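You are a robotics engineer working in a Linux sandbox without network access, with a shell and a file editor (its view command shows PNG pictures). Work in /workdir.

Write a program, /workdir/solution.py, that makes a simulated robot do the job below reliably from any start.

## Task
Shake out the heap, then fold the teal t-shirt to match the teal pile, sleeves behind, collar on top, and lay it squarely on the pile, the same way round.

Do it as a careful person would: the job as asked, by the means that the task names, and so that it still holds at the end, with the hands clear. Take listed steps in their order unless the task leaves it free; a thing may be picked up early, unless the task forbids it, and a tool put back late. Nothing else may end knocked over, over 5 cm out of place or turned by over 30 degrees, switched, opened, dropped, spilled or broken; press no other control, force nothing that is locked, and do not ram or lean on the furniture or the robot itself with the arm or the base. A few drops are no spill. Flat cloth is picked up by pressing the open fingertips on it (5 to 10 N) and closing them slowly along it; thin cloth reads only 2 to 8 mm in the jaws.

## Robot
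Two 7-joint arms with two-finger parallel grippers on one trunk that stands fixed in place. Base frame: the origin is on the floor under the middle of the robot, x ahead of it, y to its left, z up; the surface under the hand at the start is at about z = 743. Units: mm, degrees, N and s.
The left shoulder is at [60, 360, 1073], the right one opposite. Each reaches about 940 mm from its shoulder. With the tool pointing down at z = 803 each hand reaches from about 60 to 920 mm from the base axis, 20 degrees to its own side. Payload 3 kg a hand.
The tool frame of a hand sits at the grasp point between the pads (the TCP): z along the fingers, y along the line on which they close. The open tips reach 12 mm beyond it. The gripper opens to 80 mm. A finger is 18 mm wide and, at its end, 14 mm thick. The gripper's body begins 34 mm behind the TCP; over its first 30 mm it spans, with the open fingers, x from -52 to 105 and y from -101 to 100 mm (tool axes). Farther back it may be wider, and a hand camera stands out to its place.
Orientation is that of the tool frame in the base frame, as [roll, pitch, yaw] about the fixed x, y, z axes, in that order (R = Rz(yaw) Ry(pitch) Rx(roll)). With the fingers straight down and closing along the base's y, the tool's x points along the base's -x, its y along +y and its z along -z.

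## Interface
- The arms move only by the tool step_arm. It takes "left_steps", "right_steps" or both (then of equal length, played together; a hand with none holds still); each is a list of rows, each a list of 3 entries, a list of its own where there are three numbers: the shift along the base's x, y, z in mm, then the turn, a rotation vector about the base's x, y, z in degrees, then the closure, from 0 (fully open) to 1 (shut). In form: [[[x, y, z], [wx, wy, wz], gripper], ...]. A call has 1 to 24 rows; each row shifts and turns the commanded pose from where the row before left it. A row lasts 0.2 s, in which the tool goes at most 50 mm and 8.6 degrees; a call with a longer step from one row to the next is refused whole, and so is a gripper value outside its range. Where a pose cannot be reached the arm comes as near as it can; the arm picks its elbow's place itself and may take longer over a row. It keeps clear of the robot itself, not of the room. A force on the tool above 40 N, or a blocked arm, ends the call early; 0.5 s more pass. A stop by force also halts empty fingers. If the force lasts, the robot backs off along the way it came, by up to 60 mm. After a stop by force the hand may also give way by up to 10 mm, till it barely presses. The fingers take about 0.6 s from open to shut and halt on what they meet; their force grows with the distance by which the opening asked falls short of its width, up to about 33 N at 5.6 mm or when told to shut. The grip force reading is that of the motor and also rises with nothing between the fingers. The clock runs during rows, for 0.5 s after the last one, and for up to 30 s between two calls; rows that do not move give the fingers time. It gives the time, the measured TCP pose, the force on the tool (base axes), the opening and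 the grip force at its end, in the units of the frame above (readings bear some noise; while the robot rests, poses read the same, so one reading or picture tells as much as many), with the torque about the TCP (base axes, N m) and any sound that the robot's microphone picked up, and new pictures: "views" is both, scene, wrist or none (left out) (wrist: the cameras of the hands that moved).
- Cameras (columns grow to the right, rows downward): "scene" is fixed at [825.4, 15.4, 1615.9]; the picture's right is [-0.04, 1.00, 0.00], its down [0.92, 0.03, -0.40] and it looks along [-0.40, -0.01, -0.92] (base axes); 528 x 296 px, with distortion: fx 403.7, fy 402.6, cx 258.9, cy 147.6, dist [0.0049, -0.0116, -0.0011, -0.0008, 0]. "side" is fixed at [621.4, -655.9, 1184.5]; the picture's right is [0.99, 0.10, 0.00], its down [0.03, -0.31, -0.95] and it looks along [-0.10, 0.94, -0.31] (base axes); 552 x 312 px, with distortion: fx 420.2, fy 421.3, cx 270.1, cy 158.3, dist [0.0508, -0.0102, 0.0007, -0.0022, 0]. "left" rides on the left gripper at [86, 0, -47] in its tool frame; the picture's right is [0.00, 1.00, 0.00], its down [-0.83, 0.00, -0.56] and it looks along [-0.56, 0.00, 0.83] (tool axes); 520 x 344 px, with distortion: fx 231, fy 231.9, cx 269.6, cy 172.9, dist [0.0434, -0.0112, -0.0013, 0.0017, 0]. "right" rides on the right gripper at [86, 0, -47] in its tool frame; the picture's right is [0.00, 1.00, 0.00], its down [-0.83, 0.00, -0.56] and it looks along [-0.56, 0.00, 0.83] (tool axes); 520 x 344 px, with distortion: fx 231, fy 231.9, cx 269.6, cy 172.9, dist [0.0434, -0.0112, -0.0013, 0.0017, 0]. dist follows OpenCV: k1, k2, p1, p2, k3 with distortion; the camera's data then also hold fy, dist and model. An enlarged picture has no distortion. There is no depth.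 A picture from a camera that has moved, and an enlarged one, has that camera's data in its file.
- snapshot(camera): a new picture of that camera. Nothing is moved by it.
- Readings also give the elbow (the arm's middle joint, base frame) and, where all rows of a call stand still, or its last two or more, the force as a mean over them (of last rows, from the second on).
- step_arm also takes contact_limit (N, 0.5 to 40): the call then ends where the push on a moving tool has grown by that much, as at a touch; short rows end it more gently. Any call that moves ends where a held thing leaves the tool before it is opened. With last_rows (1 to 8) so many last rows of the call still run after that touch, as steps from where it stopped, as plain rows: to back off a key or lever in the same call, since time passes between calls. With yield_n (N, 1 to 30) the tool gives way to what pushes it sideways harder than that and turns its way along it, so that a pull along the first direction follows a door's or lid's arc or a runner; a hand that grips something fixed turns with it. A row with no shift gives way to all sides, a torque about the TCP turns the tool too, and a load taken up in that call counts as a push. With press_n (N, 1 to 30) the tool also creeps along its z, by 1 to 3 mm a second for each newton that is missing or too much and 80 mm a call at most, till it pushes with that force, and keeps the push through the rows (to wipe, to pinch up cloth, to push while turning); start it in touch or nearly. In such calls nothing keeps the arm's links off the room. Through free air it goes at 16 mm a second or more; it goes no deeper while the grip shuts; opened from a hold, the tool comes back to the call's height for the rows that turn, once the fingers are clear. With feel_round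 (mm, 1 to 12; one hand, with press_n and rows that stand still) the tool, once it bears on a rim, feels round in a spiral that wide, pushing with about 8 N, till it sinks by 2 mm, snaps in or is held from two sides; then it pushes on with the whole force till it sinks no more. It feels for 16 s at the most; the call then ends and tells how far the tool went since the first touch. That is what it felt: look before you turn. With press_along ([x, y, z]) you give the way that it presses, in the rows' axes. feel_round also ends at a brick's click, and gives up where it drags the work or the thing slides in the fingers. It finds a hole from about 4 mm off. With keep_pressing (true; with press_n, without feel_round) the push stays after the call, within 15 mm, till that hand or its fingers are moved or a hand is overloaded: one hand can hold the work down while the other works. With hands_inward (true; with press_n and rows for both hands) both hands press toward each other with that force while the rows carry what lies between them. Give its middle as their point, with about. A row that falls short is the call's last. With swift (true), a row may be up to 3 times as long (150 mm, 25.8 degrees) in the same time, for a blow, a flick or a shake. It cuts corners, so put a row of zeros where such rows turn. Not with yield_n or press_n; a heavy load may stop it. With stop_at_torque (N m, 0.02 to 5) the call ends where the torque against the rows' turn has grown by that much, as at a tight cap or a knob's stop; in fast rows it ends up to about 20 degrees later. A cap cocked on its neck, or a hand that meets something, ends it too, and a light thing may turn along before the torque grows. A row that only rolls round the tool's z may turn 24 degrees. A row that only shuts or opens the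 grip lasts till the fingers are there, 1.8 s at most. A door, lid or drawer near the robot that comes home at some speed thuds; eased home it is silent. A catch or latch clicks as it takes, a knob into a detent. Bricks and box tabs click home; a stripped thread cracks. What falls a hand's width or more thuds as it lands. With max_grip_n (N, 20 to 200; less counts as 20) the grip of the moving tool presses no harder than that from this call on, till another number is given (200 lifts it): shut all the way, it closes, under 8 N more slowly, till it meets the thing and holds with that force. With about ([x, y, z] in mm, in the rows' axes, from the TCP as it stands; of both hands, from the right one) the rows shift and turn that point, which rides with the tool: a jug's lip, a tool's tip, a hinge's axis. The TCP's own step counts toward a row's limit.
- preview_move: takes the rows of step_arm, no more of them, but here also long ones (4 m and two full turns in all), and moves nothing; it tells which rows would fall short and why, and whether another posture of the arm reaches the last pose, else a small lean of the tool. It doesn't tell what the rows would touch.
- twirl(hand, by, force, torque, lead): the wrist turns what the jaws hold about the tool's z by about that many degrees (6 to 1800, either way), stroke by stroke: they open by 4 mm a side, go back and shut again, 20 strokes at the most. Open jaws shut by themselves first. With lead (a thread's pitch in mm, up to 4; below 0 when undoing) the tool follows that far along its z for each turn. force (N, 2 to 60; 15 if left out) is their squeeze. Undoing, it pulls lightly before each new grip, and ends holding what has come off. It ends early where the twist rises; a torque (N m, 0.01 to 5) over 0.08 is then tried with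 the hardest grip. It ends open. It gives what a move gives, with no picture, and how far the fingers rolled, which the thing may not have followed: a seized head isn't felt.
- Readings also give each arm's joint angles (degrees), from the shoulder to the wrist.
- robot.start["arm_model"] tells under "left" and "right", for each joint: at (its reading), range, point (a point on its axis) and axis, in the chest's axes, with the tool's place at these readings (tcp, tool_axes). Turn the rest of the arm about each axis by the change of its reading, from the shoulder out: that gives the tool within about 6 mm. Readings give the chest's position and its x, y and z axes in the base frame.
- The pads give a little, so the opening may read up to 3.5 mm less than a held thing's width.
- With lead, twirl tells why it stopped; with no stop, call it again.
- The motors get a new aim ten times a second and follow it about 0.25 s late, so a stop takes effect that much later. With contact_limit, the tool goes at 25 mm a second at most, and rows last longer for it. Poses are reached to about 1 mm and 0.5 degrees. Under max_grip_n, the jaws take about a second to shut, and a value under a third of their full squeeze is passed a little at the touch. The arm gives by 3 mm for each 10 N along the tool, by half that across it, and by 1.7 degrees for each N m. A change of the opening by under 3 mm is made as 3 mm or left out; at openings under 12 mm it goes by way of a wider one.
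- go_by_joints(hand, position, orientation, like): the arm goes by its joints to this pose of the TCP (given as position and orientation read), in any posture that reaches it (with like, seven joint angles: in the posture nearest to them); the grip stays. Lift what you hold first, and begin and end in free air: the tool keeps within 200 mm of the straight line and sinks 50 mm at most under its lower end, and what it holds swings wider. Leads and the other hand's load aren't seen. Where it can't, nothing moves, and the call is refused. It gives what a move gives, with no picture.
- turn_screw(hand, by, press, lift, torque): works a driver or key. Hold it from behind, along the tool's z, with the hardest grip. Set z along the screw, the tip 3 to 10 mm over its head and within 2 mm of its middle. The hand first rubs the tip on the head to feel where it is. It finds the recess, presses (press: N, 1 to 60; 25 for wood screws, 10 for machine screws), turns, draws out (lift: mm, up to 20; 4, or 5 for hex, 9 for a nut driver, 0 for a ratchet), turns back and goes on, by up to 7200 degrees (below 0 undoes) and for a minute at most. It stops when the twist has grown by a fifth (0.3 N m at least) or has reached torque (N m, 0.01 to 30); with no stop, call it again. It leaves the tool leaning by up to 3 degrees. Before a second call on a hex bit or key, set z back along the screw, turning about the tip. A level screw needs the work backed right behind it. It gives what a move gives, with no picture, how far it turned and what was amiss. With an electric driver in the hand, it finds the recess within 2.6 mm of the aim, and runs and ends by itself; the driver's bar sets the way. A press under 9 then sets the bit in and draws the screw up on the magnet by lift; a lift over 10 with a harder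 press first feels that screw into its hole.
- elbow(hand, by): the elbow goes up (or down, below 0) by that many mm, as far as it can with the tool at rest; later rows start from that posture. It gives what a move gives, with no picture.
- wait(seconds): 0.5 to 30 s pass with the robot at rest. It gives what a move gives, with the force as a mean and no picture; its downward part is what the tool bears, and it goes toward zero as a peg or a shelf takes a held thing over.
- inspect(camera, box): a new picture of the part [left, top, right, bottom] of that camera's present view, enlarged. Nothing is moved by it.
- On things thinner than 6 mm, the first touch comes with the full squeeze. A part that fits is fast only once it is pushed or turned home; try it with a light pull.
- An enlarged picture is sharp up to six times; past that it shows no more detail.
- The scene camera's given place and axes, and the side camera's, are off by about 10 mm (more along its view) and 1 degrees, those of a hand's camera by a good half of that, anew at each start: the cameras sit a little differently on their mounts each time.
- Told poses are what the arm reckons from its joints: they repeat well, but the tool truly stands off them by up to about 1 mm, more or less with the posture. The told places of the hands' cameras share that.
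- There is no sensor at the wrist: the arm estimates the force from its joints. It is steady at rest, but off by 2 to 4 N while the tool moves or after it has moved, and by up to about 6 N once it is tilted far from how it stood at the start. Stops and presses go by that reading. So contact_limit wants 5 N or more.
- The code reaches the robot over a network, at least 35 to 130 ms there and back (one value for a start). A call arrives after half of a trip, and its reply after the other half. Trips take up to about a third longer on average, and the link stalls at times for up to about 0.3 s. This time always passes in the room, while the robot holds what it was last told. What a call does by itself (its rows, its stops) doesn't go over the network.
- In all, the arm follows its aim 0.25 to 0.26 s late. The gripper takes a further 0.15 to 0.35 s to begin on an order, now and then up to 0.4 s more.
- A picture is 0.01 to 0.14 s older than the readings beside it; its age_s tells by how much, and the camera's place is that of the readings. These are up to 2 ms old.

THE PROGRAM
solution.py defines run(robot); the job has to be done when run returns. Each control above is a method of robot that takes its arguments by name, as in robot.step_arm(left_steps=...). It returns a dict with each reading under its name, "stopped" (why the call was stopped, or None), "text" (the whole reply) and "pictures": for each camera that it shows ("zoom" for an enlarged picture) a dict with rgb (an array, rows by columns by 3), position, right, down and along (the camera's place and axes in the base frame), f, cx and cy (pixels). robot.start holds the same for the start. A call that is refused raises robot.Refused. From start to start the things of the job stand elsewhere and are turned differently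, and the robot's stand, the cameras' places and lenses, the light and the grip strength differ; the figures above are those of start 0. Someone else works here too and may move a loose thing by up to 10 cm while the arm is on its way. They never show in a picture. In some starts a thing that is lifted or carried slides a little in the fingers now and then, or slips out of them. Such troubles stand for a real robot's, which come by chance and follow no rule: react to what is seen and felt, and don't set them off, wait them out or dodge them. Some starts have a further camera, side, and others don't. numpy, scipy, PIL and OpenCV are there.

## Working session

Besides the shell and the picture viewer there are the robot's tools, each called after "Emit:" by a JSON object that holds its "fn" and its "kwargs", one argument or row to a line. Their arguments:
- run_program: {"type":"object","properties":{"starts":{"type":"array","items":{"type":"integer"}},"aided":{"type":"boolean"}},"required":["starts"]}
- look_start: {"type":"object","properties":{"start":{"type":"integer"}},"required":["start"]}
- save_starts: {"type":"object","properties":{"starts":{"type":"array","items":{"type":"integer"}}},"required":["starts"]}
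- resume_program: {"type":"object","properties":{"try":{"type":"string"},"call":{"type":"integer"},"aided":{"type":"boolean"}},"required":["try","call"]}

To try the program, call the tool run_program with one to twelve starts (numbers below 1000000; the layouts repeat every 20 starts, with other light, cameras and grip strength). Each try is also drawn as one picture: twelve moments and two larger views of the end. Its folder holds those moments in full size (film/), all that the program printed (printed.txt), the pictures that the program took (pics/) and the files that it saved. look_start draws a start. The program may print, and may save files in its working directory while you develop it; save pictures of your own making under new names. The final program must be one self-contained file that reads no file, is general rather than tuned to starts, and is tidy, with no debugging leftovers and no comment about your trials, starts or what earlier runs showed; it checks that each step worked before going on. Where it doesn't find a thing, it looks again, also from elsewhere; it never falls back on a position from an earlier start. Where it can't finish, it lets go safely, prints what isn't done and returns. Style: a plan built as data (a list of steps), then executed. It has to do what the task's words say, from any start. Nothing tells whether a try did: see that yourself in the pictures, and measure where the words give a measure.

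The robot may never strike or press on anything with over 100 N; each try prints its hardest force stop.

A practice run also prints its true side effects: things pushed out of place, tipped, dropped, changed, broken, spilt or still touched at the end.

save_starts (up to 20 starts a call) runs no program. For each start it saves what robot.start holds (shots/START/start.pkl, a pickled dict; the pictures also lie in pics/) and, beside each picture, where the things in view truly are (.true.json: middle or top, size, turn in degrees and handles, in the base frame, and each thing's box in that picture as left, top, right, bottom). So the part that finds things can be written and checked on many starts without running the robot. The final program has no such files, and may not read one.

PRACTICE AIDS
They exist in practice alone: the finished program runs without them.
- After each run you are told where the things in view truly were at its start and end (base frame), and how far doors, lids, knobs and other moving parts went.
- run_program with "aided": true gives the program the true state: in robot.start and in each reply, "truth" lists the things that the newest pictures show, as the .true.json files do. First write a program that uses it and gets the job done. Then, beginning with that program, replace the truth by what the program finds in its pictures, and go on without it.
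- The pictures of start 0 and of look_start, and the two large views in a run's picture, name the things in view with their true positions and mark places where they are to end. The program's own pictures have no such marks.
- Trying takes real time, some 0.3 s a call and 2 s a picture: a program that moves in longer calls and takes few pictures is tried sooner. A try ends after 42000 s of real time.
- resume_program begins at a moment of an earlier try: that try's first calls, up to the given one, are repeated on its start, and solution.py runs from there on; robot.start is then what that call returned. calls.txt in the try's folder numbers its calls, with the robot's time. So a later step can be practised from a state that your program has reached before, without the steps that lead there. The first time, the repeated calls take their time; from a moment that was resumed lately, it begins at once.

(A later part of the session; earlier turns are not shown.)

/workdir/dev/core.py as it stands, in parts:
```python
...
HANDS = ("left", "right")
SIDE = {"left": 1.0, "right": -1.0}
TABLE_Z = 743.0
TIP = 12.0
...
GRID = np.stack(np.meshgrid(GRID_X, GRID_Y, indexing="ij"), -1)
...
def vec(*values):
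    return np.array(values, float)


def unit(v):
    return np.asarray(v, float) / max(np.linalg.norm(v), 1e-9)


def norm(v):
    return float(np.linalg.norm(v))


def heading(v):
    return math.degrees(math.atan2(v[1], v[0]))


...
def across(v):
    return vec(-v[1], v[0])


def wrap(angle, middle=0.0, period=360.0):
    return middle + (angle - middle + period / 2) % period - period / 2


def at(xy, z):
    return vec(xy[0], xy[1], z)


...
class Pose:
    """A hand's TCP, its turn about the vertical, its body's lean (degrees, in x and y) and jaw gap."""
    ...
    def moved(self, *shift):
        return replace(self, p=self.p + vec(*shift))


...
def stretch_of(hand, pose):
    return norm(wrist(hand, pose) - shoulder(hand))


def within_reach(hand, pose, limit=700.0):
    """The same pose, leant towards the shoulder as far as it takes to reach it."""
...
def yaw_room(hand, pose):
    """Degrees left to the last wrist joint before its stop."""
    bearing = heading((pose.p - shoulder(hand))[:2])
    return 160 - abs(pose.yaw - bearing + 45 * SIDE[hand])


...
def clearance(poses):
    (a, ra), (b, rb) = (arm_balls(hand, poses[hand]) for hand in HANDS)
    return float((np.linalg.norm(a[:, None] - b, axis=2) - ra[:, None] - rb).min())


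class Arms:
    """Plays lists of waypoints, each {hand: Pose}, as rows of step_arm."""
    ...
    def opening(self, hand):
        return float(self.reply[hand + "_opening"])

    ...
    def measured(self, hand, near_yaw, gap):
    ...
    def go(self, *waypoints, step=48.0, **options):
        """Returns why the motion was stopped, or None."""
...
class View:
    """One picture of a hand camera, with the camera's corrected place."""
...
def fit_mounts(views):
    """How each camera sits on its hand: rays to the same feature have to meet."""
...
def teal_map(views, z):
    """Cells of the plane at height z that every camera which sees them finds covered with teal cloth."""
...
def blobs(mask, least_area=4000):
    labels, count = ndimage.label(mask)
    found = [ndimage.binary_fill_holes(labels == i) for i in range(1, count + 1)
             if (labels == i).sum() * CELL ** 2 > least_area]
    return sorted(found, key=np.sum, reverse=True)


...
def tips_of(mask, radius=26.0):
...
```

View /workdir/v/t.png

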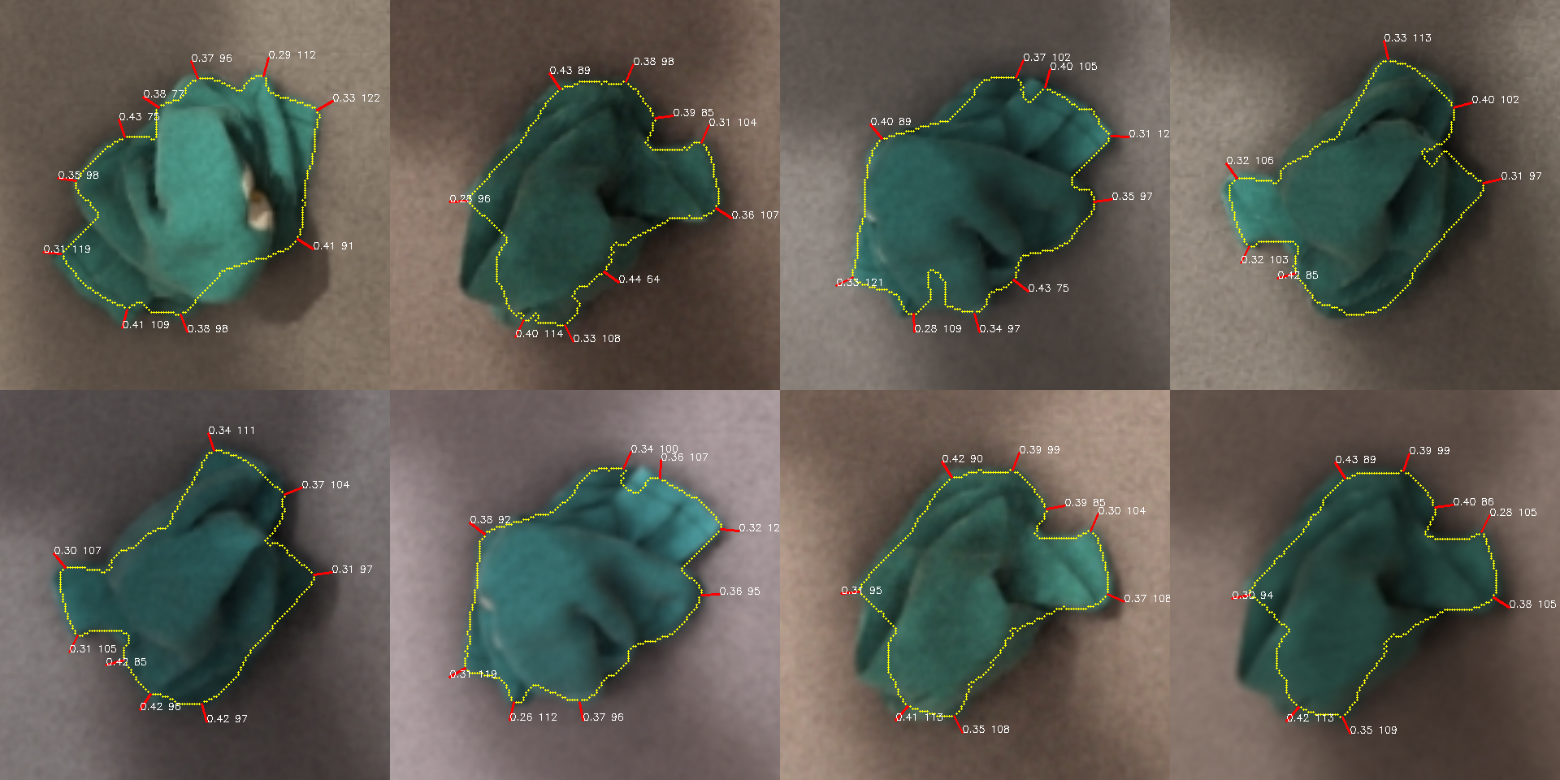

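```bash
cd /workdir; python3 - <<'E'
import pickle
d={}
for s in range(20):
    p=pickle.load(open(f'shots/{s}/start.pkl','rb')); d[s]=p['left_position'][:2]
open('dev/ids.py','w').write('IDS=%r\n'%d)
E
cat > dev/dbg.py <<'E'
import time, pickle, traceback
T0=time.time()
LOG=open('log.txt','w')
def log(*a): print(*a,file=LOG,flush=True)
def layout(robot):
    p=robot.start['left_position']; return min(IDS,key=lambda s:abs(IDS[s][0]-p[0])+abs(IDS[s][1]-p[1]))
class Late(BaseException): pass
NCALL=[0]
def shirt_truth(reply):
    return next((t for t in reply.get('truth') or [] if t['name']=='teal t-shirt'),None)
def note(reply,tag):
    st=(reply['stopped'] or '')[:90]
    f=lambda h:'%s %s F%s o%.1f'%(h[0],[round(v) if i<2 else v for i,v in enumerate(reply[h+'_position'])],reply[h+'_force'],reply[h+'_opening'])
    log('[%d %5.0fs %6.1f] %s | %s | %s %s'%(NCALL[0],time.time()-T0,reply['time_s'],tag,f('left'),f('right'),st))
    t=shirt_truth(reply)
    if t: log('      T',[[int(v) for v in c] for c in t['own_corners']+[t['neck']]],'open',t['lies_open'],'top',t['top_z'])
class Spy:
    def __init__(s,robot,limit): s.r=robot; s.start=robot.start; s.Refused=robot.Refused; s.limit=limit
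    def __getattr__(s,name):
        fn=getattr(s.r,name)
        def call(**kw):
            if time.time()-T0>s.limit: raise Late()
            if name=='step_arm': kw.setdefault('views','both')
            NCALL[0]+=1
            r=fn(**kw)
            if name in('step_arm','wait'):
                who=[f.name for f in traceback.extract_stack()[:-1] if f.name not in('go','play','send','run','call','main','<module>','_run_code','_run_module_as_main','run_path','_run_module_code')][-2:]
                n=len(kw.get('left_steps') or kw.get('right_steps') or [])
                note(r,'/'.join(who)+' n%d '%n+' '.join(k for k in kw if k not in('left_steps','right_steps','views')))
            return r
        return call
E
cat > dev/b1.py <<'E'
SURVEY=[{'left':Pose(vec(590,150,1190),0,(20,0)),'right':Pose(vec(590,-290,1190),0,(20,0))},
        {'left':Pose(vec(600,300,1060),-75,(0,-28)),'right':Pose(vec(600,-280,1060),75,(0,28))},
        {'left':Pose(vec(520,200,1020),-20,(-15,5)),'right':Pose(vec(520,-200,1020),20,(-15,-5))}]
def look(robot,mounts,name):
    vs=[]
    for h in HANDS:
        r=robot.snapshot(camera=h); p=r['pictures'][h]
        vs.append(View(p,h,mounts[h])); pickle.dump((dict(p),h,mounts[h],r.get('truth')),open(f'{name}_{h}.pkl','wb'))
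    return vs,r
def pinch(arms,poses,mode):
    hands=list(poses)
    if mode=='press':
        arms.go({h:p.moved(0,0,55) for h,p in poses.items()},{h:p.moved(0,0,7) for h,p in poses.items()})
        for k in range(3):
            now={h:replace(arms.pose[h],gap=arms.opening(h)) for h in hands}
            arms.pose.update(now)
            st=arms.go({**now,'rows':2},{**{h:replace(now[h],gap=0) for h in hands},'rows':4},press_n=7)
            if not st: break
    else:
        arms.go({h:p.moved(0,0,55) for h,p in poses.items()},{h:p.moved(0,0,10) for h,p in poses.items()},{h:p.moved(0,0,mode) for h,p in poses.items()})
        for k in range(3):
            st=arms.go({**{h:replace(arms.pose[h],gap=0) for h in hands},'rows':4})
            if not st: break
def grasp_poses(points,closings,gap):
    best=None
    for order in ((0,1),(1,0)):
        line=unit(points[order[0]]-points[order[1]])
        for flips in itertools.product((-360,-180,0,180,360),repeat=2):
            for lean in (0,10,18):
                ps={h:within_reach(h,Pose(at(points[i],(TABLE_Z if points[i][0]>490 else TABLE_Z-3)+TIP),wrap(heading(closings[i])-90)+f,tuple(SIDE[h]*line*lean),gap)) for h,i,f in zip(HANDS,order,flips)}
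                room=min(yaw_room(h,ps[h]) for h in HANDS)
                if room<0: continue
                cost=3*max(0,30-clearance(ps))+lean+0.3*abs(wrap(heading(line)-90))+sum(0.1*abs(ps[h].yaw+45*SIDE[h]) for h in HANDS)
                if best is None or cost<best[0]: best=(cost,order,ps)
    return best[1:]
VAR={0:('press',36,25,'perp','drag','tuck'),1:(1.0,36,25,'perp','fling','tuck'),3:('press',36,24,'along','drag','over'),
     4:('press',28,22,'perp','fling','over'),8:(1.0,36,22,'along','drag','tuck'),9:(1.5,50,18,'perp','drag','over'),
     2:('press',36,22,'perp','drag','tuck'),13:(1.0,36,20,'along','fling','over'),5:('press',36,24,'along','fling','tuck'),7:(1.0,44,18,'perp','drag','over'),
     18:('press',36,22,'perp','one',''),10:(1.0,36,20,'perp','one','')}
def main(robot):
    me=layout(robot); mode,gap,inset,way,lay,fold=VAR[me]; log(me,VAR[me])
    arms=Arms(robot); views=[]; zero={h:np.zeros(6) for h in HANDS}
    for i,w in enumerate(SURVEY):
        arms.go(w); views+=look(robot,zero,f's{i}')[0]
    mounts=fit_mounts(views); log(mounts)
    B=min(blobs(teal_map(views,746)),key=lambda b:GRID[b][:,1].mean())
    tips=tips_of(B)
    pair=max(itertools.combinations(tips,2),key=lambda p:norm(p[0].xy-p[1].xy)-400*(p[0].filled+p[1].filled))
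    log(pair)
    pts=[t.xy-t.out*inset for t in pair]
    order,ps=grasp_poses(pts,[across(t.out) if way=='perp' else t.out for t in pair],gap); log(ps,clearance(ps))
    cy=-110.
    if lay=='one':
        S=np.array(shirt_truth(robot.start)['own_corners'][2][:2]); h=min(HANDS,key=lambda h:norm(ps[h].p[:2]-S)); o=HANDS[1-HANDS.index(h)]
        arms.go({o:Pose(vec(420,330*SIDE[o],1100),-60*SIDE[o],(0,25*SIDE[o]))})
        pinch(arms,{h:ps[h]},mode)
        p=arms.pose[h]; top=within_reach(h,Pose(vec(640,-60,1340),p.yaw,(0,0),0))
        arms.go({h:p.moved(0,0,60)},{h:top})
        arms.go(*[{h:top.moved(0,0,-110)},{h:top.moved(0,0,-110)},{h:top},{h:top}]*2,step=140,swift=True)
        arms.go({h:within_reach(h,Pose(vec(800,-30,1260),p.yaw,(0,0),0))},{h:Pose(vec(300,-150,790),p.yaw,(0,0),0)})
        arms.go({h:replace(arms.pose[h],gap=50)})
        arms.go({h:arms.pose[h].moved(0,0,100)},SURVEY[0]); look(robot,mounts,'a'); robot.wait(seconds=0.5); return
    pinch(arms,ps,mode)
    line=ps['left'].p[:2]-ps['right'].p[:2]; span=norm(line); turn=wrap(90-heading(line))
    yaws={h:ps[h].yaw+turn+wrap(heading(line*SIDE[h])-heading(pair[i].out)) for h,i in zip(HANDS,order)}
    def hang(x,z,span,gap=0): return {h:within_reach(h,Pose(vec(x,cy+SIDE[h]*span/2,z),yaws[h],(0,SIDE[h]*10),gap)) for h in HANDS}
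    log(yaws,clearance(hang(620,1200,span+20)))
    arms.go({h:arms.pose[h].moved(0,0,50) for h in HANDS},hang(620,1180,span+30))
    typeA=me in (0,1,3,4,8,9)
    if typeA: arms.go(hang(620,1180,380))
    arms.go(hang(620,1180,600),step=10,contact_limit=6)
    span=norm(arms.pose['left'].p-arms.pose['right'].p)-12; log('span',span)
    up,dn=hang(620,1240,span),hang(620,1140,span)
    arms.go(up,dn,dn,up,up,dn,dn,up,step=140,swift=True)
    if lay=='drag':
        arms.go(hang(790,1190,span),hang(400,800,span),hang(370,772,span))
    else:
        arms.go(hang(480,1200,span))
        arms.go({**hang(780,1100,span),'step':140},{**hang(760,950,span),'step':140},{**hang(600,830,span),'step':80},{**hang(370,772,span),'step':50},swift=True)
    arms.go({h:replace(arms.pose[h],gap=50) for h in HANDS})
    arms.go({h:arms.pose[h].moved(0,0,100) for h in HANDS},SURVEY[0])
    robot.wait(seconds=0.5)
    vs,r=look(robot,mounts,'a'); t=shirt_truth(r)
    for h in HANDS: robot.inspect(camera=h,box=[110,0,430,260])
    if t['lies_open']<0.7: return
    C=np.array(t['own_corners'])[:,:2]; H=C[:2][np.argsort(-C[:2,1])]
    w=unit(H[0]-H[1]); u=across(w); u=u*np.sign(u@(np.array(t['neck'][:2])-H.mean(0)))
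    if fold=='tuck':
        order,ps=grasp_poses([H[0]-w*16+u*62,H[1]+w*16+u*62],[u,u],gap); pinch(arms,ps,mode)
        base={h:arms.pose[h] for h in HANDS}
        f=lambda d,z:{h:base[h].moved(*(u*d),z) for h in HANDS}
        arms.go(f(10,40),f(70,95),f(50,60),f(-20,12),step=35)
    else:
        order,ps=grasp_poses([H[0]-w*30+u*12,H[1]+w*30+u*12],[w,w],gap); pinch(arms,ps,mode)
        base={h:arms.pose[h] for h in HANDS}
        f=lambda d,z,l:{h:replace(base[h].moved(*(u*d),z),lean=tuple(u*l)) for h in HANDS}
        arms.go(f(15,40,0),f(55,60,8),f(95,45,16),f(112,22,22),step=35)
    arms.go({h:replace(arms.pose[h],gap=44) for h in HANDS})
    arms.go({h:arms.pose[h].moved(0,0,100) for h in HANDS},SURVEY[0])
    look(robot,mounts,'b')
    for h in HANDS: robot.inspect(camera=h,box=[110,0,430,260])
def run(robot):
    try: main(Spy(robot,4500))
    except Late: log('late')
    except Exception: log(traceback.format_exc()); print('error')
E
cat > dev/mock.py <<'E'
"""Kinematic stand-in without cloth: checks rows, reach and clearances."""
import pickle,numpy as np,sys,runpy
from scipy.spatial.transform import Rotation as Rot
class Refused(Exception): pass
class Mock:
    Refused=Refused
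    def __init__(s,start,G,pics):
        s.start=pickle.load(open(f'/workdir/shots/{start}/start.pkl','rb')); s.G=G; s.pics=pics; s.n=0
        s.r={k:v for k,v in s.start.items() if k!='pictures'}
        s.start['truth']=pics(0,'left')[1]
    def step_arm(s,**kw):
        G=s.G; r=s.r=dict(s.r); n=len(kw.get('left_steps') or kw.get('right_steps')); assert 1<=n<=24
        k=3 if kw.get('swift') else 1; worst=[1e9,0,1e9]
        for i in range(n):
            for h in ('left','right'):
                if h+'_steps' not in kw: continue
                d,w,g=kw[h+'_steps'][i]; assert np.linalg.norm(d)<=50*k and np.linalg.norm(w)<=8.6*k and 0<=g<=1
                r[h+'_position']=(np.array(r[h+'_position'])+d).round(2).tolist()
                r[h+'_orientation']=(Rot.from_rotvec(w,degrees=True)*Rot.from_euler('xyz',r[h+'_orientation'],degrees=True)).as_euler('xyz',degrees=True).tolist()
                r[h+'_opening']=max(80*(1-g),3)
            a=G['Arms'].__new__(G['Arms']); a.reply=r
            s.yaw=getattr(s,'yaw',{'left':0,'right':0})
            ps={h:a.measured(h,s.yaw[h],0) for h in ('left','right')}; s.yaw={h:ps[h].yaw for h in ps}
            worst=[min(worst[0],G['clearance'](ps)),max(worst[1],*[G['stretch_of'](h,ps[h]) for h in ps]),min(worst[2],*[G['yaw_room'](h,ps[h]) for h in ps])]
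        r['time_s']+=0.2*n+0.65; r['stopped']=None
        if worst[0]<15 or worst[1]>712 or worst[2]<0: print('WARN t=%.1f clear %.0f reach %.0f yawroom %.0f'%(r['time_s'],*worst))
        return r
    def snapshot(s,camera):
        p,t=s.pics(s.n//2,camera); s.n+=1
        return dict(s.r,pictures={camera:p},truth=t)
    def inspect(s,**kw): return s.r
    def wait(s,seconds): s.r=dict(s.r,time_s=s.r['time_s']+seconds); return s.r
E
cat dev/core.py dev/ids.py dev/dbg.py dev/b1.py > solution.py; mkdir -p tmp; cd tmp; cat > m.py <<'E'
import sys; sys.path.insert(0,'/workdir/dev')
from mock import *
import importlib.util
for s in (0,1,3,4,9,2,13,5,7,18):
    sp=importlib.util.spec_from_file_location('sol','/workdir/solution.py'); m=importlib.util.module_from_spec(sp); sys.modules['sol']=m; sp.loader.exec_module(m); G=vars(m)
    def pics(i,h):
        q=pickle.load(open(f'/workdir/runs/003_start{s}/v{min(i,3)}_{h}.pkl','rb')); t=q['truth']
        if i>=3: t=[dict(name='teal t-shirt',own_corners=[[760,40,744],[760,-270,744],[380,140,744],[380,-360,744]],neck=[320,-110,744],lies_open=.9,top_z=750)]
        return q,t
    r=Mock(s,G,pics); G['run'](r); print(s,r.r['time_s'])
    if s==0: print(open('log.txt').read()[:4500])
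    if 'Traceback' in open('log.txt').read(): print(open('log.txt').read()[-800:])
E
python3 m.py | cut -c1-260
```

```text
0 42.55
0 ('press', 36, 25, 'perp', 'drag', 'tuck')
[1     0s    1.9]  n6  | l [590, 150, 1190.0] F[0.0, 0.0, 0.0] o80.0 | r [590, -290, 1190.0] F[0.0, 0.0, 0.0] o80.0 
[4     0s    4.7]  n11  | l [600, 300, 1059.98] F[0.0, 0.0, 0.0] o80.0 | r [600, -280, 1059.98] F[0.0, 0.0, 0.0] o80.0 
[7     0s    7.2]  n9  | l [520, 200, 1020.02] F[0.0, 0.0, 0.0] o80.0 | r [520, -200, 1020.02] F[0.0, 0.0, 0.0] o80.0 
{'left': array([ 4.87974747, -2.7950191 , -5.21466901, -0.41765471,  0.26435762,
       -0.04984816]), 'right': array([ 0.11573385, -5.64656813, -0.9694927 ,  0.23256893,  0.64977752,
        0.16188083])}
(Tip(xy=array([572.,  70.]), out=array([-0.98925379,  0.14620857]), filled=0.2839059829711914), Tip(xy=array([718., -90.]), out=array([-0.1386178 , -0.99034595]), filled=0.33453887701034546))
{'left': Pose(p=array([596.73134467,  66.34478579, 755.        ]), yaw=-8.407270970522518, lean=(np.float64(-12.383251220111118), np.float64(13.063502180488067)), gap=36), 'right': Pose(p=array([721.46544497, -65.24135118, 755.        ]), yaw=82.03212789172917
[10     1s    9.8] pinch n10  | l [597, 66, 762.05] F[0.0, 0.0, 0.0] o36.0 | r [721, -65, 762.05] F[0.0, 0.0, 0.0] o36.0 
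[11     1s   11.7] pinch n6 press_n | l [597, 66, 762.05] F[0.0, 0.0, 0.0] o3.0 | r [721, -65, 762.05] F[0.0, 0.0, 0.0] o3.0 
{'left': -90.00000000000003, 'right': 89.99999999999997} 120.47516245964127
[12     1s   14.9]  n13  | l [620, -4, 1180.0] F[0.0, 0.0, 0.0] o3.0 | r [620, -216, 1180.0] F[0.0, 0.0, 0.0] o3.0 
[13     1s   16.0]  n2  | l [620, 80, 1180.0] F[0.0, 0.0, 0.0] o3.0 | r [620, -300, 1180.0] F[0.0, 0.0, 0.0] o3.0 
[14     1s   19.0]  n12 contact_limit | l [620, 190, 1180.0] F[0.0, 0.0, 0.0] o3.0 | r [620, -410, 1180.0] F[0.0, 0.0, 0.0] o3.0 
span 588.0360000000001
[15     1s   21.2]  n8 swift | l [620, 184, 1240.0] F[0.0, 0.0, 0.0] o3.0 | r [620, -404, 1240.0] F[0.0, 0.0, 0.0] o3.0 
[16     1s   25.3]  n17  | l [370, 184, 772.0] F[0.0, 0.0, 0.0] o3.0 | r [370, -404, 772.0] F[0.0, 0.0, 0.0] o3.0 
[17     1s   26.2]  n1  | l [370, 184, 772.0] F[0.0, 0.0, 0.0] o50.0 | r [370, -404, 772.0] F[0.0, 0.0, 0.0] o50.0 
[18     1s   29.8]  n15  | l [590, 150, 1189.99] F[0.0, 0.0, 0.0] o80.0 | r [590, -290, 1189.99] F[0.0, 0.0, 0.0] o80.0 
[19     1s   30.3]  n0 seconds | l [590, 150, 1189.99] F[0.0, 0.0, 0.0] o80.0 | r [590, -290, 1189.99] F[0.0, 0.0, 0.0] o80.0 
[24     1s   33.5] pinch n13  | l [698, 24, 761.95] F[0.0, 0.0, 0.0] o36.0 | r [698, -254, 761.95] F[0.0, 0.0, 0.0] o36.0 
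[25     1s   35.4] pinch n6 press_n | l [698, 24, 761.95] F[0.0, 0.0, 0.0] o3.0 | r [698, -254, 761.95] F[0.0, 0.0, 0.0] o3.0 
[26     1s   38.0]  n10  | l [718, 24, 773.94] F[0.0, 0.0, 0.0] o3.0 | r [718, -254, 773.94] F[0.0, 0.0, 0.0] o3.0 
[27     1s   38.9]  n1  | l [718, 24, 773.94] F[0.0, 0.0, 0.0] o44.0 | r [718, -254, 773.94] F[0.0, 0.0, 0.0] o44.0 
[28     1s   42.5]  n15  | l [590, 150, 1190.01] F[0.0, 0.0, 0.0] o80.0 | r [590, -290, 1190.01] F[0.0, 0.0, 0.0] o80.0 

1 42.2
3 38.75000000000001
4 41.4
9 39.95
2 42.900000000000006
WARN t=14.3 clear 4 reach 642 yawroom 31
13 40.75
WARN t=14.3 clear 4 reach 641 yawroom 44
5 42.75
7 39.900000000000006
18 27.85
```

```bash
cd /workdir; python3 - <<'E'
s=open('dev/b1.py').read()
a=s.index('def grasp_poses'); b=s.index('VAR=')
s=s[:a]+'''def grasp_poses(points,closings,gap):
    best=None
    for order in ((0,1),(1,0)):
        line=unit(points[order[0]]-points[order[1]]); opts=[]
        for h,i in zip(HANDS,order):
            o=[]
            for f in (-360,-180,0,180,360):
                for lean in (0,-10,10,-18,18):
                    l=across(closings[i])*lean; a=math.radians(abs(lean))
                    p=Pose(at(points[i]+l/max(abs(lean),1)*12*math.sin(a),(TABLE_Z if points[i][0]>490 else TABLE_Z-3)+TIP*math.cos(a)+7*math.sin(a)),wrap(heading(closings[i])-90)+f,tuple(l),gap)
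                    if yaw_room(h,p)>0 and stretch_of(h,p)<705: o.append((abs(lean)*0.5+0.1*abs(p.yaw+45*SIDE[h]),p))
            opts.append(o)
        for (c1,p1),(c2,p2) in itertools.product(*opts):
            ps=dict(zip(HANDS,(p1,p2)))
            cost=3*max(0,25-clearance(ps))+c1+c2+0.3*abs(wrap(heading(line)-90))
            if best is None or cost<best[0]: best=(cost,order,ps)
    return best[1:]
'''+s[b:]
s=s.replace("p.moved(0,0,55)","p.moved(0,0,125)").replace("-400*(p[0]","-250*(p[0]")
open('dev/b1.py','w').write(s)
E
cat dev/core.py dev/ids.py dev/dbg.py dev/b1.py > solution.py; cd tmp; sed -i 's/    if s==0.*/    print([l[:330] for l in open("log.txt") if l.startswith("{") and "Pose" in l][0].replace("np.float64","").replace("array",""))/' m.py; python3 m.py | sed -E 's/([0-9]\.[0-9])[0-9]+ */\1/g' | cut -c1-260
```

```text
0 42.9
{'left': Pose(p=([613.9,  96.0, 755.        ]), yaw=-61.3, lean=((0.0), (-0.0)), gap=36), 'right': Pose(p=([721.4, -65.2, 755.        ]), yaw=82.0, lean=((0.0), (0.0)), gap=36)} 52.8

1 43.0
{'left': Pose(p=([614.5,  48.3, 755.        ]), yaw=-59.8, lean=((0.0), (-0.0)), gap=36), 'right': Pose(p=([ 721.7, -117.0,  755.        ]), yaw=86.0, lean=((0.0), (0.0)), gap=36)} 59.5

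WARN t=13.7 clear 11 reach 656 yawroom 62
3 38.7
{'left': Pose(p=([613.6,  48.0, 755.        ]), yaw=23.7, lean=((-0.0), (-0.0)), gap=36), 'right': Pose(p=([ 723.9, -118.2,  756.0]), yaw=-4.4, lean=((9.9), (-0.7)), gap=36)} 24.5
4 41.8
{'left': Pose(p=([620.3,  46.0, 755.        ]), yaw=-94.4, lean=((-0.0), (-0.0)), gap=28), 'right': Pose(p=([ 726.2, -124.2,  755.        ]), yaw=116.4, lean=((-0.0), (0.0)), gap=28)} 64.4

9 41.1
{'left': Pose(p=([619.9, 100.1, 755.        ]), yaw=-96.6, lean=((-0.0), (-0.0)), gap=50), 'right': Pose(p=([725.8, -77.1, 755.        ]), yaw=124.2, lean=((-0.0), (0.0)), gap=50)} 62.4

2 43.7
{'left': Pose(p=([639.8,  42.5, 755.        ]), yaw=-25.4, lean=((0.0), (-0.0)), gap=36), 'right': Pose(p=([ 668.0, -120.1,  756.5]), yaw=102.4, lean=((3.8), (-17.5)), gap=36)} 34.4
WARN t=17.6 clear 1 reach 641 yawroom 40
13 47.4
{'left': Pose(p=([641.1,  97.0, 756.5]), yaw=-120.3, lean=((9.0), (15.5)), gap=36), 'right': Pose(p=([665.4, -68.7, 756.5]), yaw=188.1, lean=((-17.8), (-2.5
WARN t=16.5 clear -1 reach 641 yawroom 40
5 48.8
{'left': Pose(p=([669.1,  41.7, 756.5]), yaw=-168.5, lean=((-17.6), (-3.5)), gap=36), 'right': Pose(p=([ 684.8, -125.4,  756.5]), yaw=129.8, lean=((11.5), (-13.8
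7 40.3
{'left': Pose(p=([674.3,  48.2, 756.0]), yaw=-81.3, lean=((-1.5), (9.8)), gap=44), 'right': Pose(p=([ 680.1, -126.9,  755.        ]), yaw=37.9, lean=((0.0), (0.0)), gap=44)} 31.4
18 28.0
{'left': Pose(p=([640.1,  43.1, 755.        ]), yaw=-23.7, lean=((0.0), (-0.0)), gap=36), 'right': Pose(p=([ 668.1, -119.8,  756.5]), yaw=95.7, lean=((1.8), (-17.9)), gap=36)} 31.1
```

```bash
cd /workdir; sed -i "s/13:(1.0,36,20,'along'/13:(0.3,30,18,'perp'/; s/5:('press',36,24,'along'/5:('press',44,20,'perp'/" dev/b1.py; cat dev/core.py dev/ids.py dev/dbg.py dev/b1.py > solution.py; cd tmp; python3 m.py | grep -E 'WARN|Trace'
```

```text
WARN t=13.7 clear 11 reach 656 yawroom 62
```

Emit:
{"fn": "run_program", "kwargs": {
  "starts": [0,1,3,4,8,9,2,13,5,7,18,10],
  "aided": true
}}

```text
start 0: the program ran to its end; ended at 38 s after 23 calls; force stops 0; side effects: none; picture: runs/004_start0/film.png
truly, at the start (base frame, mm): teal t-shirt middle [673.0, 22.0, 775.0], its own corners (two of the hem, then the upper outer ends) [[594.0, 17.0, 744.0], [666.0, 27.0, 744.0], [722.0, -76.0, 744.0], [618.0, 99.0, 744.0]], the middle of its top edge [757.0, 1.0, 748.0], 20% lying open; folded teal t-shirt middle [617.0, 334.0, 771.0], turned -65.0 degrees; folded teal t-shirt middle [624.0, 340.0, 750.0], turned -68.0 degrees
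truly, at the end (base frame, mm): teal t-shirt middle [673.0, 22.0, 775.0], its own corners (two of the hem, then the upper outer ends) [[594.0, 17.0, 744.0], [666.0, 27.0, 744.0], [722.0, -76.0, 744.0], [618.0, 99.0, 744.0]], the middle of its top edge [757.0, 1.0, 748.0], 20% lying open

start 1: the program ran to its end; ended at 40 s after 24 calls; force stops 0; side effects: none; picture: runs/004_start1/film.png
truly, at the start (base frame, mm): teal t-shirt middle [673.0, -27.0, 775.0], its own corners (two of the hem, then the upper outer ends) [[594.0, -32.0, 744.0], [666.0, -23.0, 744.0], [722.0, -126.0, 744.0], [618.0, 49.0, 744.0]], the middle of its top edge [757.0, -49.0, 748.0], 20% lying open; folded teal t-shirt middle [609.0, 280.0, 771.0], turned -95.0 degrees; folded teal t-shirt middle [619.0, 278.0, 750.0], turned -98.0 degrees; wicker basket middle [945.0, 343.0, 785.0], turned -90.0 degrees; gift tray middle [592.0, -577.0, 755.0], turned -90.0 degrees
truly, at the end (base frame, mm): teal t-shirt middle [673.0, -27.0, 775.0], its own corners (two of the hem, then the upper outer ends) [[594.0, -32.0, 744.0], [666.0, -23.0, 744.0], [722.0, -126.0, 744.0], [618.0, 49.0, 744.0]], the middle of its top edge [757.0, -49.0, 748.0], 20% lying open; folded teal t-shirt middle [609.0, 280.0, 771.0], turned -95.0 degrees

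start 3: the program ran to its end; ended at 44 s after 24 calls; force stops 0; side effects: none; picture: runs/004_start3/film.png
truly, at the start (base frame, mm): teal t-shirt middle [673.0, -28.0, 775.0], its own corners (two of the hem, then the upper outer ends) [[594.0, -33.0, 744.0], [666.0, -23.0, 744.0], [722.0, -126.0, 744.0], [618.0, 49.0, 744.0]], the middle of its top edge [757.0, -49.0, 748.0], 20% lying open; folded teal t-shirt middle [591.0, 284.0, 771.0], turned -99.0 degrees; folded teal t-shirt middle [601.0, 281.0, 750.0], turned -101.0 degrees
truly, at the end (base frame, mm): teal t-shirt middle [673.0, -28.0, 775.0], its own corners (two of the hem, then the upper outer ends) [[594.0, -33.0, 744.0], [666.0, -23.0, 744.0], [722.0, -126.0, 744.0], [618.0, 49.0, 744.0]], the middle of its top edge [757.0, -49.0, 748.0], 20% lying open; folded teal t-shirt middle [591.0, 284.0, 771.0], turned -99.0 degrees

start 4: the program ran to its end; ended at 37 s after 24 calls; force stops 0; side effects: none; picture: runs/004_start4/film.png
truly, at the start (base frame, mm): teal t-shirt middle [667.0, -46.0, 775.0], its own corners (two of the hem, then the upper outer ends) [[746.0, -41.0, 744.0], [674.0, -51.0, 744.0], [618.0, 52.0, 744.0], [722.0, -123.0, 744.0]], the middle of its top edge [583.0, -24.0, 748.0], 20% lying open; folded teal t-shirt middle [643.0, 288.0, 771.0], turned -90.0 degrees; folded teal t-shirt middle [653.0, 291.0, 750.0], turned -93.0 degrees; gift tray middle [592.0, -577.0, 755.0], turned -90.0 degrees
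truly, at the end (base frame, mm): teal t-shirt middle [438.0, -93.0, 748.0], its own corners (two of the hem, then the upper outer ends) [[597.0, -288.0, 745.0], [635.0, 25.0, 754.0], [352.0, 144.0, 741.0], [363.0, -283.0, 750.0]], the middle of its top edge [443.0, -73.0, 742.0], 67% lying open; folded teal t-shirt middle [643.0, 288.0, 771.0], turned -90.0 degrees

start 8: the simulator could not run this start; take another

start 9: the simulator could not run this start; take another

start 2: the program ran to its end; ended at 35 s after 22 calls; force stops 0; side effects: none; picture: runs/004_start2/film.png
truly, at the start (base frame, mm): teal t-shirt middle [671.0, -50.0, 778.0], its own corners (two of the hem, then the upper outer ends) [[663.0, -93.0, 744.0], [643.0, -43.0, 745.0], [660.0, 66.0, 744.0], [728.0, -89.0, 744.0]], the middle of its top edge [671.0, -20.0, 800.0], 18% lying open; folded teal t-shirt middle [647.0, 292.0, 771.0], turned -66.0 degrees; folded teal t-shirt middle [654.0, 298.0, 750.0], turned -68.0 degrees
truly, at the end (base frame, mm): teal t-shirt middle [429.0, -160.0, 761.0], its own corners (two of the hem, then the upper outer ends) [[440.0, -245.0, 767.0], [525.0, -152.0, 744.0], [371.0, 9.0, 744.0], [541.0, -218.0, 744.0]], the middle of its top edge [533.0, -129.0, 757.0], 28% lying open; folded teal t-shirt middle [647.0, 292.0, 771.0], turned -66.0 degrees

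start 13: the simulator could not run this start; take another

start 5: the program ran to its end; ended at 41 s after 23 calls; force stops 0; side effects: none; picture: runs/004_start5/film.png
truly, at the start (base frame, mm): teal t-shirt middle [669.0, -23.0, 778.0], its own corners (two of the hem, then the upper outer ends) [[677.0, 20.0, 744.0], [697.0, -30.0, 745.0], [680.0, -139.0, 744.0], [612.0, 16.0, 744.0]], the middle of its top edge [669.0, -53.0, 800.0], 18% lying open; folded teal t-shirt middle [659.0, 283.0, 771.0], turned -93.0 degrees; folded teal t-shirt middle [669.0, 283.0, 750.0], turned -96.0 degrees
truly, at the end (base frame, mm): teal t-shirt middle [411.0, -121.0, 750.0], its own corners (two of the hem, then the upper outer ends) [[372.0, 60.0, 742.0], [561.0, -126.0, 751.0], [396.0, -354.0, 745.0], [530.0, 22.0, 753.0]], the middle of its top edge [475.0, -226.0, 742.0], 45% lying open; folded teal t-shirt middle [659.0, 283.0, 771.0], turned -93.0 degrees

start 7: the simulator could not run this start; take another

start 18: the simulator could not run this start; take another

start 10: the program ran to its end; ended at 33 s after 20 calls; force stops 0; side effects: none; picture: runs/004_start10/film.png
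truly, at the start (base frame, mm): teal t-shirt middle [669.0, -23.0, 778.0], its own corners (two of the hem, then the upper outer ends) [[677.0, 20.0, 744.0], [697.0, -30.0, 745.0], [680.0, -139.0, 744.0], [612.0, 16.0, 744.0]], the middle of its top edge [669.0, -53.0, 800.0], 18% lying open; folded teal t-shirt middle [633.0, 301.0, 771.0], turned -86.0 degrees; folded teal t-shirt middle [645.0, 308.0, 750.0], turned -88.0 degrees; wicker basket middle [945.0, 343.0, 785.0], turned -90.0 degrees
truly, at the end (base frame, mm): teal t-shirt middle [526.0, -76.0, 755.0], its own corners (two of the hem, then the upper outer ends) [[762.0, -46.0, 758.0], [559.0, -84.0, 745.0], [300.0, -166.0, 745.0], [671.0, -5.0, 744.0]], the middle of its top edge [448.0, -67.0, 742.0], 41% lying open; folded teal t-shirt middle [633.0, 301.0, 771.0], turned -86.0 degrees
```

```bash
cd /workdir; ls runs; ls runs/004_start8 runs/004_start4 2>&1 | head -40; for s in 0 4; do cut -c1-220 runs/004_start$s/log.txt | grep -v '^ *[-0-9.]*,' ; done
```

```text
002_start0
003_start0
003_start1
003_start12
003_start13
003_start17
003_start18
003_start2
003_start3
003_start4
003_start5
003_start7
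003_start9
004_start0
004_start1
004_start10
004_start13
004_start18
004_start2
004_start3
004_start4
004_start5
004_start7
004_start8
004_start9
runs/004_start4:
a_left.pkl
a_right.pkl
calls.txt
film
film.png
log.txt
pics
printed.txt
s0_left.pkl
s0_right.pkl
s1_left.pkl
s1_right.pkl
s2_left.pkl
s2_right.pkl
solution.py

runs/004_start8:
log.txt
pics
printed.txt
s0_left.pkl
s0_right.pkl
s1_left.pkl
s1_right.pkl
s2_left.pkl
s2_right.pkl
solution.py
0 ('press', 36, 25, 'perp', 'drag', 'tuck')
[1    10s    1.9]  n6  | l [590, 149, 1189.4] F[-0.6, 0.4, -1.3] o80.0 | r [590, -291, 1189.6] F[0.5, -1.8, -0.9] o80.0 
      T [[594, 17, 744], [666, 27, 744], [722, -76, 744], [618, 99, 744], [757, 1, 748]] open 0.2 top 854.0
[4    22s    5.0]  n11  | l [600, 300, 1060.1] F[0.8, 2.1, -0.2] o80.0 | r [600, -280, 1060.0] F[0.2, -2.4, -0.4] o80.0 
      T [[594, 17, 744], [666, 27, 744], [722, -76, 744], [618, 99, 744], [757, 1, 748]] open 0.2 top 854.0
[7    32s    7.6]  n9  | l [520, 201, 1021.2] F[0.6, -0.1, -0.3] o80.0 | r [520, -201, 1020.0] F[1.4, -1.9, 2.3] o80.0 
      T [[594, 17, 744], [666, 27, 744], [722, -76, 744], [618, 99, 744], [757, 1, 748]] open 0.2 top 854.0
{'left': array([ 3.50292665,  2.3602718 , -8.82422267,  0.06590783,  0.36574733,
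       -0.10380261]), 'right': array([-1.32843541, -4.39000253, -3.60259458,  0.29997906,  0.77497623,
        0.15241508])}
(Tip(xy=array([572.,  70.]), out=array([-0.98200644,  0.18884743]), filled=0.26401448249816895), Tip(xy=array([770., -14.]), out=array([0.71401052, 0.70013497]), filled=0.2151898741722107))
{'left': Pose(p=array([596.550161  ,  65.27881423, 755.        ]), yaw=-10.885529222351352, lean=(np.float64(0.0), np.float64(-0.0)), gap=36), 'right': Pose(p=array([752.14973693, -31.5033742 , 755.        ]), yaw=44.437
[10    45s   11.4] pinch n10  | l [590, 76, 890.9] F[-0.5, 0.9, -0.7] o35.9 | r [752, -30, 879.8] F[-0.8, -2.8, -0.5] o35.9 
      T [[594, 17, 744], [666, 27, 744], [722, -76, 744], [618, 99, 744], [757, 1, 748]] open 0.2 top 854.0
[11    51s   13.4] pinch n6 press_n | l [591, 76, 880.5] F[0.1, 0.8, 0.8] o0.0 | r [752, -31, 871.2] F[-0.8, -1.7, 0.2] o0.0 
      T [[594, 17, 744], [666, 27, 744], [722, -76, 744], [618, 99, 744], [757, 1, 748]] open 0.2 top 854.0
{'left': -90.00000000000003, 'right': -90.00000000000001} 61.56712286091016
[12    64s   17.8]  n19  | l [619, -4, 1179.9] F[0.4, -0.3, -0.6] o0.0 | r [619, -216, 1180.1] F[0.1, -1.1, 0.8] o0.0 
      T [[594, 17, 744], [666, 27, 744], [722, -76, 744], [618, 99, 744], [757, 1, 748]] open 0.2 top 854.0
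[13    69s   18.8]  n2  | l [620, 80, 1180.7] F[-0.4, -1.0, -0.2] o0.0 | r [620, -301, 1179.9] F[-0.3, -0.8, 1.6] o0.0 
      T [[594, 17, 744], [666, 27, 744], [722, -76, 744], [618, 99, 744], [757, 1, 748]] open 0.2 top 854.0
[14    82s   23.8]  n11 contact_limit | l [619, 190, 1180.6] F[0.2, -1.4, 0.1] o0.0 | r [620, -411, 1179.4] F[-0.1, -1.1, 1.2] o0.0 
      T [[594, 17, 744], [666, 27, 744], [722, -76, 744], [618, 99, 744], [757, 1, 748]] open 0.2 top 854.0
span 588.4402771300407
[15    90s   26.1]  n8 swift | l [621, 184, 1240.3] F[-0.4, 0.1, 0.4] o0.0 | r [621, -404, 1239.6] F[-0.6, -1.9, 1.6] o0.0 
      T [[594, 17, 744], [666, 27, 744], [722, -76, 744], [618, 99, 744], [757, 1, 748]] open 0.2 top 854.0
[16   101s   30.3]  n17  | l [369, 185, 771.8] F[0.5, -0.5, 0.1] o0.0 | r [369, -404, 771.7] F[1.5, -2.7, 1.1] o0.0 
      T [[594, 17, 744], [666, 27, 744], [722, -76, 744], [618, 99, 744], [757, 1, 748]] open 0.2 top 854.0
[17   106s   31.8]  n1  | l [369, 185, 772.0] F[0.6, -0.9, 0.1] o49.8 | r [369, -404, 771.7] F[1.4, -2.7, 1.2] o49.6 
      T [[594, 17, 744], [666, 27, 744], [722, -76, 744], [618, 99, 744], [757, 1, 748]] open 0.2 top 854.0
[18   119s   36.1]  n15  | l [590, 149, 1190.2] F[0.2, 1.4, 0.2] o77.7 | r [590, -290, 1189.5] F[1.8, -2.3, -3.2] o77.5 
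      T [[594, 17, 744], [666, 27, 744], [722, -76, 744], [618, 99, 744], [757, 1, 748]] open 0.2 top 854.0
[19   122s   37.2]  n0 seconds | l [590, 149, 1189.8] F[0.1, 0.8, 0.6] o77.7 | r [590, -290, 1189.6] F[2.2, -2.4, -3.1] o77.5 
      T [[594, 17, 744], [666, 27, 744], [722, -76, 744], [618, 99, 744], [757, 1, 748]] open 0.2 top 854.0
4 ('press', 28, 22, 'perp', 'fling', 'over')
[1     7s    1.4]  n4  | l [590, 150, 1190.9] F[0.8, 1.9, 0.0] o80.0 | r [589, -290, 1190.1] F[-0.6, 0.3, 1.6] o80.0 
      T [[746, -41, 744], [674, -51, 744], [618, 52, 744], [722, -123, 744], [583, -24, 748]] open 0.2 top 854.0
[4    20s    4.4]  n11  | l [600, 299, 1058.5] F[0.5, -0.9, 0.9] o80.0 | r [600, -280, 1060.4] F[-1.3, -0.4, 1.4] o80.0 
      T [[746, -41, 744], [674, -51, 744], [618, 52, 744], [722, -123, 744], [583, -24, 748]] open 0.2 top 854.0
[7    32s    7.0]  n9  | l [520, 199, 1019.2] F[1.5, 0.0, -0.3] o80.0 | r [519, -200, 1020.1] F[-1.0, -0.2, 1.5] o80.0 
      T [[746, -41, 744], [674, -51, 744], [618, 52, 744], [722, -123, 744], [583, -24, 748]] open 0.2 top 854.0
{'left': array([ 9.35370038,  4.0893931 , -4.96232477,  0.87712719,  0.06298605,
        0.23839121]), 'right': array([-7.65055769,  1.38409185, -0.64483303, -0.09840174,  0.28213713,
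        0.49666382])}
(Tip(xy=array([ 740., -140.]), out=array([ 0.52978995, -0.84812889]), filled=0.31826403737068176), Tip(xy=array([626.,  64.]), out=array([0.03074453, 0.99952728]), filled=0.3001808524131775))
{'left': Pose(p=array([625.32362044,  42.01039994, 755.        ]), yaw=-91.76180917890804, lean=(np.float64(-0.0), np.float64(-0.0)), gap=28), 'right': Pose(p=array([ 728.3446211 , -121.34116449,  755.        ]), yaw=121
[10   109s   12.6] pinch n16  | l [626, 42, 762.5] F[-0.2, 0.5, 0.1] o28.0 | r [728, -121, 761.2] F[-0.2, 1.2, 2.9] o28.0 
      T [[746, -41, 744], [674, -51, 744], [617, 51, 744], [722, -122, 744], [583, -24, 748]] open 0.2 top 840.0
[11   458s   16.0] pinch n6 press_n | l [625, 42, 759.4] F[-1.1, 0.6, 7.7] o2.4 | r [729, -120, 760.2] F[-0.3, 1.4, 7.5] o2.2 
      T [[746, -41, 744], [674, -51, 744], [624, 53, 744], [721, -123, 744], [583, -24, 748]] open 0.19 top 839.0
{'left': -89.99999999999997, 'right': 90.0} 132.2891035033114
[12   690s   18.8]  n11  | l [621, 2, 1177.0] F[0.6, -0.8, 0.4] o2.4 | r [618, -222, 1176.6] F[0.0, 0.3, 1.3] o2.0 
      T [[602, -265, 898], [640, 17, 899], [614, 23, 1157], [618, -227, 1140], [574, -88, 1001]] open 0.19 top 1180.0
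[13   791s   19.9]  n2  | l [620, 80, 1177.0] F[0.5, -0.6, -0.4] o2.4 | r [620, -301, 1177.3] F[-1.5, 0.2, 1.7] o2.0 
      T [[659, -272, 892], [637, 16, 875], [610, 96, 1162], [621, -304, 1141], [610, -110, 1039]] open 0.18 top 1185.0
[14   992s   22.8]  n11 contact_limit | l [619, 124, 1177.8] F[0.9, -4.9, -0.2] o2.4 | r [618, -345, 1177.8] F[-0.5, 5.2, 1.5] o2.0 stopped in row 6 (right hand): the force on the tool changed by as much as was asked; th
      T [[631, -272, 913], [653, 6, 915], [604, 132, 1162], [624, -344, 1146], [592, -102, 1099]] open 0.16 top 1186.0
span 457.00086353865066
[15  1130s   25.0]  n8 swift | l [621, 119, 1238.7] F[0.7, -3.1, -0.7] o2.4 | r [622, -340, 1238.9] F[0.6, 2.3, -0.7] o2.0 
      T [[635, -275, 971], [654, 11, 972], [606, 127, 1223], [628, -340, 1207], [590, -104, 1148]] open 0.17 top 1246.0
[16  1218s   26.4]  n4  | l [481, 119, 1199.8] F[1.5, -1.9, -0.8] o2.4 | r [481, -339, 1200.3] F[0.6, 1.5, 0.9] o2.0 
      T [[457, -271, 931], [471, 11, 931], [466, 127, 1184], [486, -339, 1168], [450, -103, 1111]] open 0.17 top 1206.0
[17  1406s   30.0]  n13 swift | l [369, 119, 772.5] F[1.2, -3.3, -0.2] o2.4 | r [369, -339, 772.7] F[0.7, 2.7, 2.0] o2.0 
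      T [[627, -285, 745], [625, 20, 756], [354, 126, 757], [381, -343, 753], [435, -111, 742]] open 0.63 top 781.0
[18  1469s   31.4]  n1  | l [370, 119, 773.5] F[0.5, -0.1, -0.4] o49.6 | r [370, -340, 772.7] F[-0.2, -0.3, 2.1] o50.2 
      T [[597, -288, 745], [635, 25, 754], [340, 137, 759], [363, -283, 750], [443, -73, 742]] open 0.67 top 776.0
[19  1529s   35.5]  n15  | l [590, 151, 1189.5] F[0.3, 2.4, 1.0] o77.6 | r [590, -290, 1190.5] F[-1.7, -0.6, 2.3] o80.0 
      T [[597, -288, 745], [635, 25, 754], [352, 144, 741], [363, -283, 750], [443, -73, 742]] open 0.67 top 771.0
[20  1531s   36.6]  n0 seconds | l [590, 151, 1189.3] F[0.3, 2.2, 0.8] o77.6 | r [590, -290, 1190.4] F[-1.5, -0.8, 2.3] o80.0 
      T [[597, -288, 745], [635, 25, 754], [352, 144, 741], [363, -283, 750], [443, -73, 742]] open 0.67 top 771.0
```

```bash
cd /workdir; for s in 8 9 13 7 18; do echo == $s; head -1 runs/004_start$s/log.txt; grep -E '^\[(1[0-9]|2[0-9])' runs/004_start$s/log.txt | cut -c1-200; tail -1 runs/004_start$s/log.txt | cut -c1-200; cat runs/004_start$s/printed.txt; done; for s in 1 3; do echo == $s; grep -E 'Pose|^\[1[01] ' runs/004_start$s/log.txt | sed -E 's/np.float64|array//g; s/([0-9]\.[0-9])[0-9]+ */\1/g' | cut -c1-300; done;  grep Pose runs/004_start0/log.txt | sed -E 's/np.float64|array//g; s/([0-9]\.[0-9])[0-9]+ */\1/g'
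```

```text
== 8
8 (1.0, 36, 22, 'along', 'drag', 'tuck')
[10   125s   11.6] pinch n10  | l [615, 40, 760.0] F[-1.8, -0.5, 7.5] o35.5 | r [726, -125, 760.1] F[-2.2, -0.9, 10.3] o35.9 
      T [[746, -41, 744], [674, -50, 744], [617, 52, 744], [722, -123, 744], [582, -24, 747]] open 0.2 top 827.0
== 9
9 (1.5, 50, 18, 'perp', 'drag', 'over')
[10   113s   15.1] pinch n17  | l [622, 97, 758.7] F[-1.4, -0.3, 5.8] o49.0 | r [730, -78, 758.7] F[-0.9, -1.4, 7.2] o48.7 
      T [[746, 9, 745], [674, -1, 744], [618, 102, 744], [722, -72, 744], [583, 26, 748]] open 0.2 top 849.0
== 13
13 (0.3, 30, 18, 'perp', 'fling', 'over')
[10   134s   12.3] pinch n14  | l [636, 94, 759.4] F[-2.5, 1.1, 8.8] o30.1 | r [671, -70, 760.1] F[0.4, -1.8, 4.1] o30.1 
[11   390s   14.7] pinch n4  | l [637, 93, 760.6] F[-1.4, 1.9, 2.7] o12.1 | r [671, -70, 760.6] F[-0.7, -0.5, 3.1] o6.7 stopped in row 3 (left hand): the held thing left the tool; the commanded pose i
      T [[663, -43, 744], [643, 7, 745], [649, 107, 744], [728, -39, 744], [670, 12, 794]] open 0.18 top 829.0
== 7
7 (1.0, 44, 18, 'perp', 'drag', 'over')
[10   158s   13.6] pinch n12  | l [674, 48, 760.3] F[-1.5, 1.7, 6.8] o44.0 | r [684, -126, 759.0] F[-0.5, -1.5, 7.3] o44.0 
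      T [[677, 20, 744], [696, -31, 745], [679, -139, 744], [612, 15, 744], [662, -42, 788]] open 0.18 top 823.0
== 18
18 ('press', 36, 22, 'perp', 'one', '')
[10    51s   11.9]  n6  | l [520, 200, 1020.0] F[-0.1, -1.4, 0.5] o80.0 | r [420, -330, 1100.2] F[0.0, -0.3, -0.4] o80.0 
[11   107s   14.5] pinch n9  | l [640, 41, 762.9] F[-1.7, -1.0, 0.7] o36.0 | r [420, -330, 1100.3] F[0.3, -0.2, -0.3] o80.0 
      T [[663, -93, 744], [643, -43, 745], [658, 64, 744], [728, -89, 744], [669, -12, 788]] open 0.18 top 856.0
== 1
{'left': Pose(p=([596.3,  16.3, 755.        ]), yaw=-13.0, lean=((0.0), (-0.0)), gap=36), 'right': Pose(p=([750.5, -96.7, 755.        ]), yaw=30.7, lean=((-0.0), (-0.0)), gap=36)} 38.8
[10    43s   11.5] pinch n11  | l [593, 24, 885.5] F[0.0, 1.0, -1.1] o36.0 | r [750, -97, 880.6] F[0.1, 0.1, -0.7] o36.0 
[11    53s   14.7] pinch n4  | l [593, 24, 885.6] F[-0.1, 1.0, -1.0] o0.0 | r [750, -97, 879.9] F[0.7, 0.1, 0.5] o0.0 
== 3
{'left': Pose(p=([597.3,  18.2, 755.        ]), yaw=-103.8, lean=((-0.0), (-0.0)), gap=36), 'right': Pose(p=([750.1, -97.4, 755.        ]), yaw=124.1, lean=((-0.0), (0.0)), gap=36)} 32.7
[10    51s   13.9] pinch n17  | l [597, 22, 882.1] F[2.3, -0.2, -1.3] o36.0 | r [751, -98, 880.2] F[0.0, -0.4, -0.4] o36.0 
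[11    59s   16.1] pinch n6 press_n | l [597, 22, 873.4] F[0.6, 0.1, -0.8] o0.0 | r [751, -98, 872.4] F[-0.1, 0.0, 2.0] o0.0 
{'left': Pose(p=([596.5,  65.2, 755.        ]), yaw=-10.8, lean=((0.0), (-0.0)), gap=36), 'right': Pose(p=([752.1, -31.5, 755.        ]), yaw=44.4, lean=((-0.0), (-0.0)), gap=36)} 27.0
```

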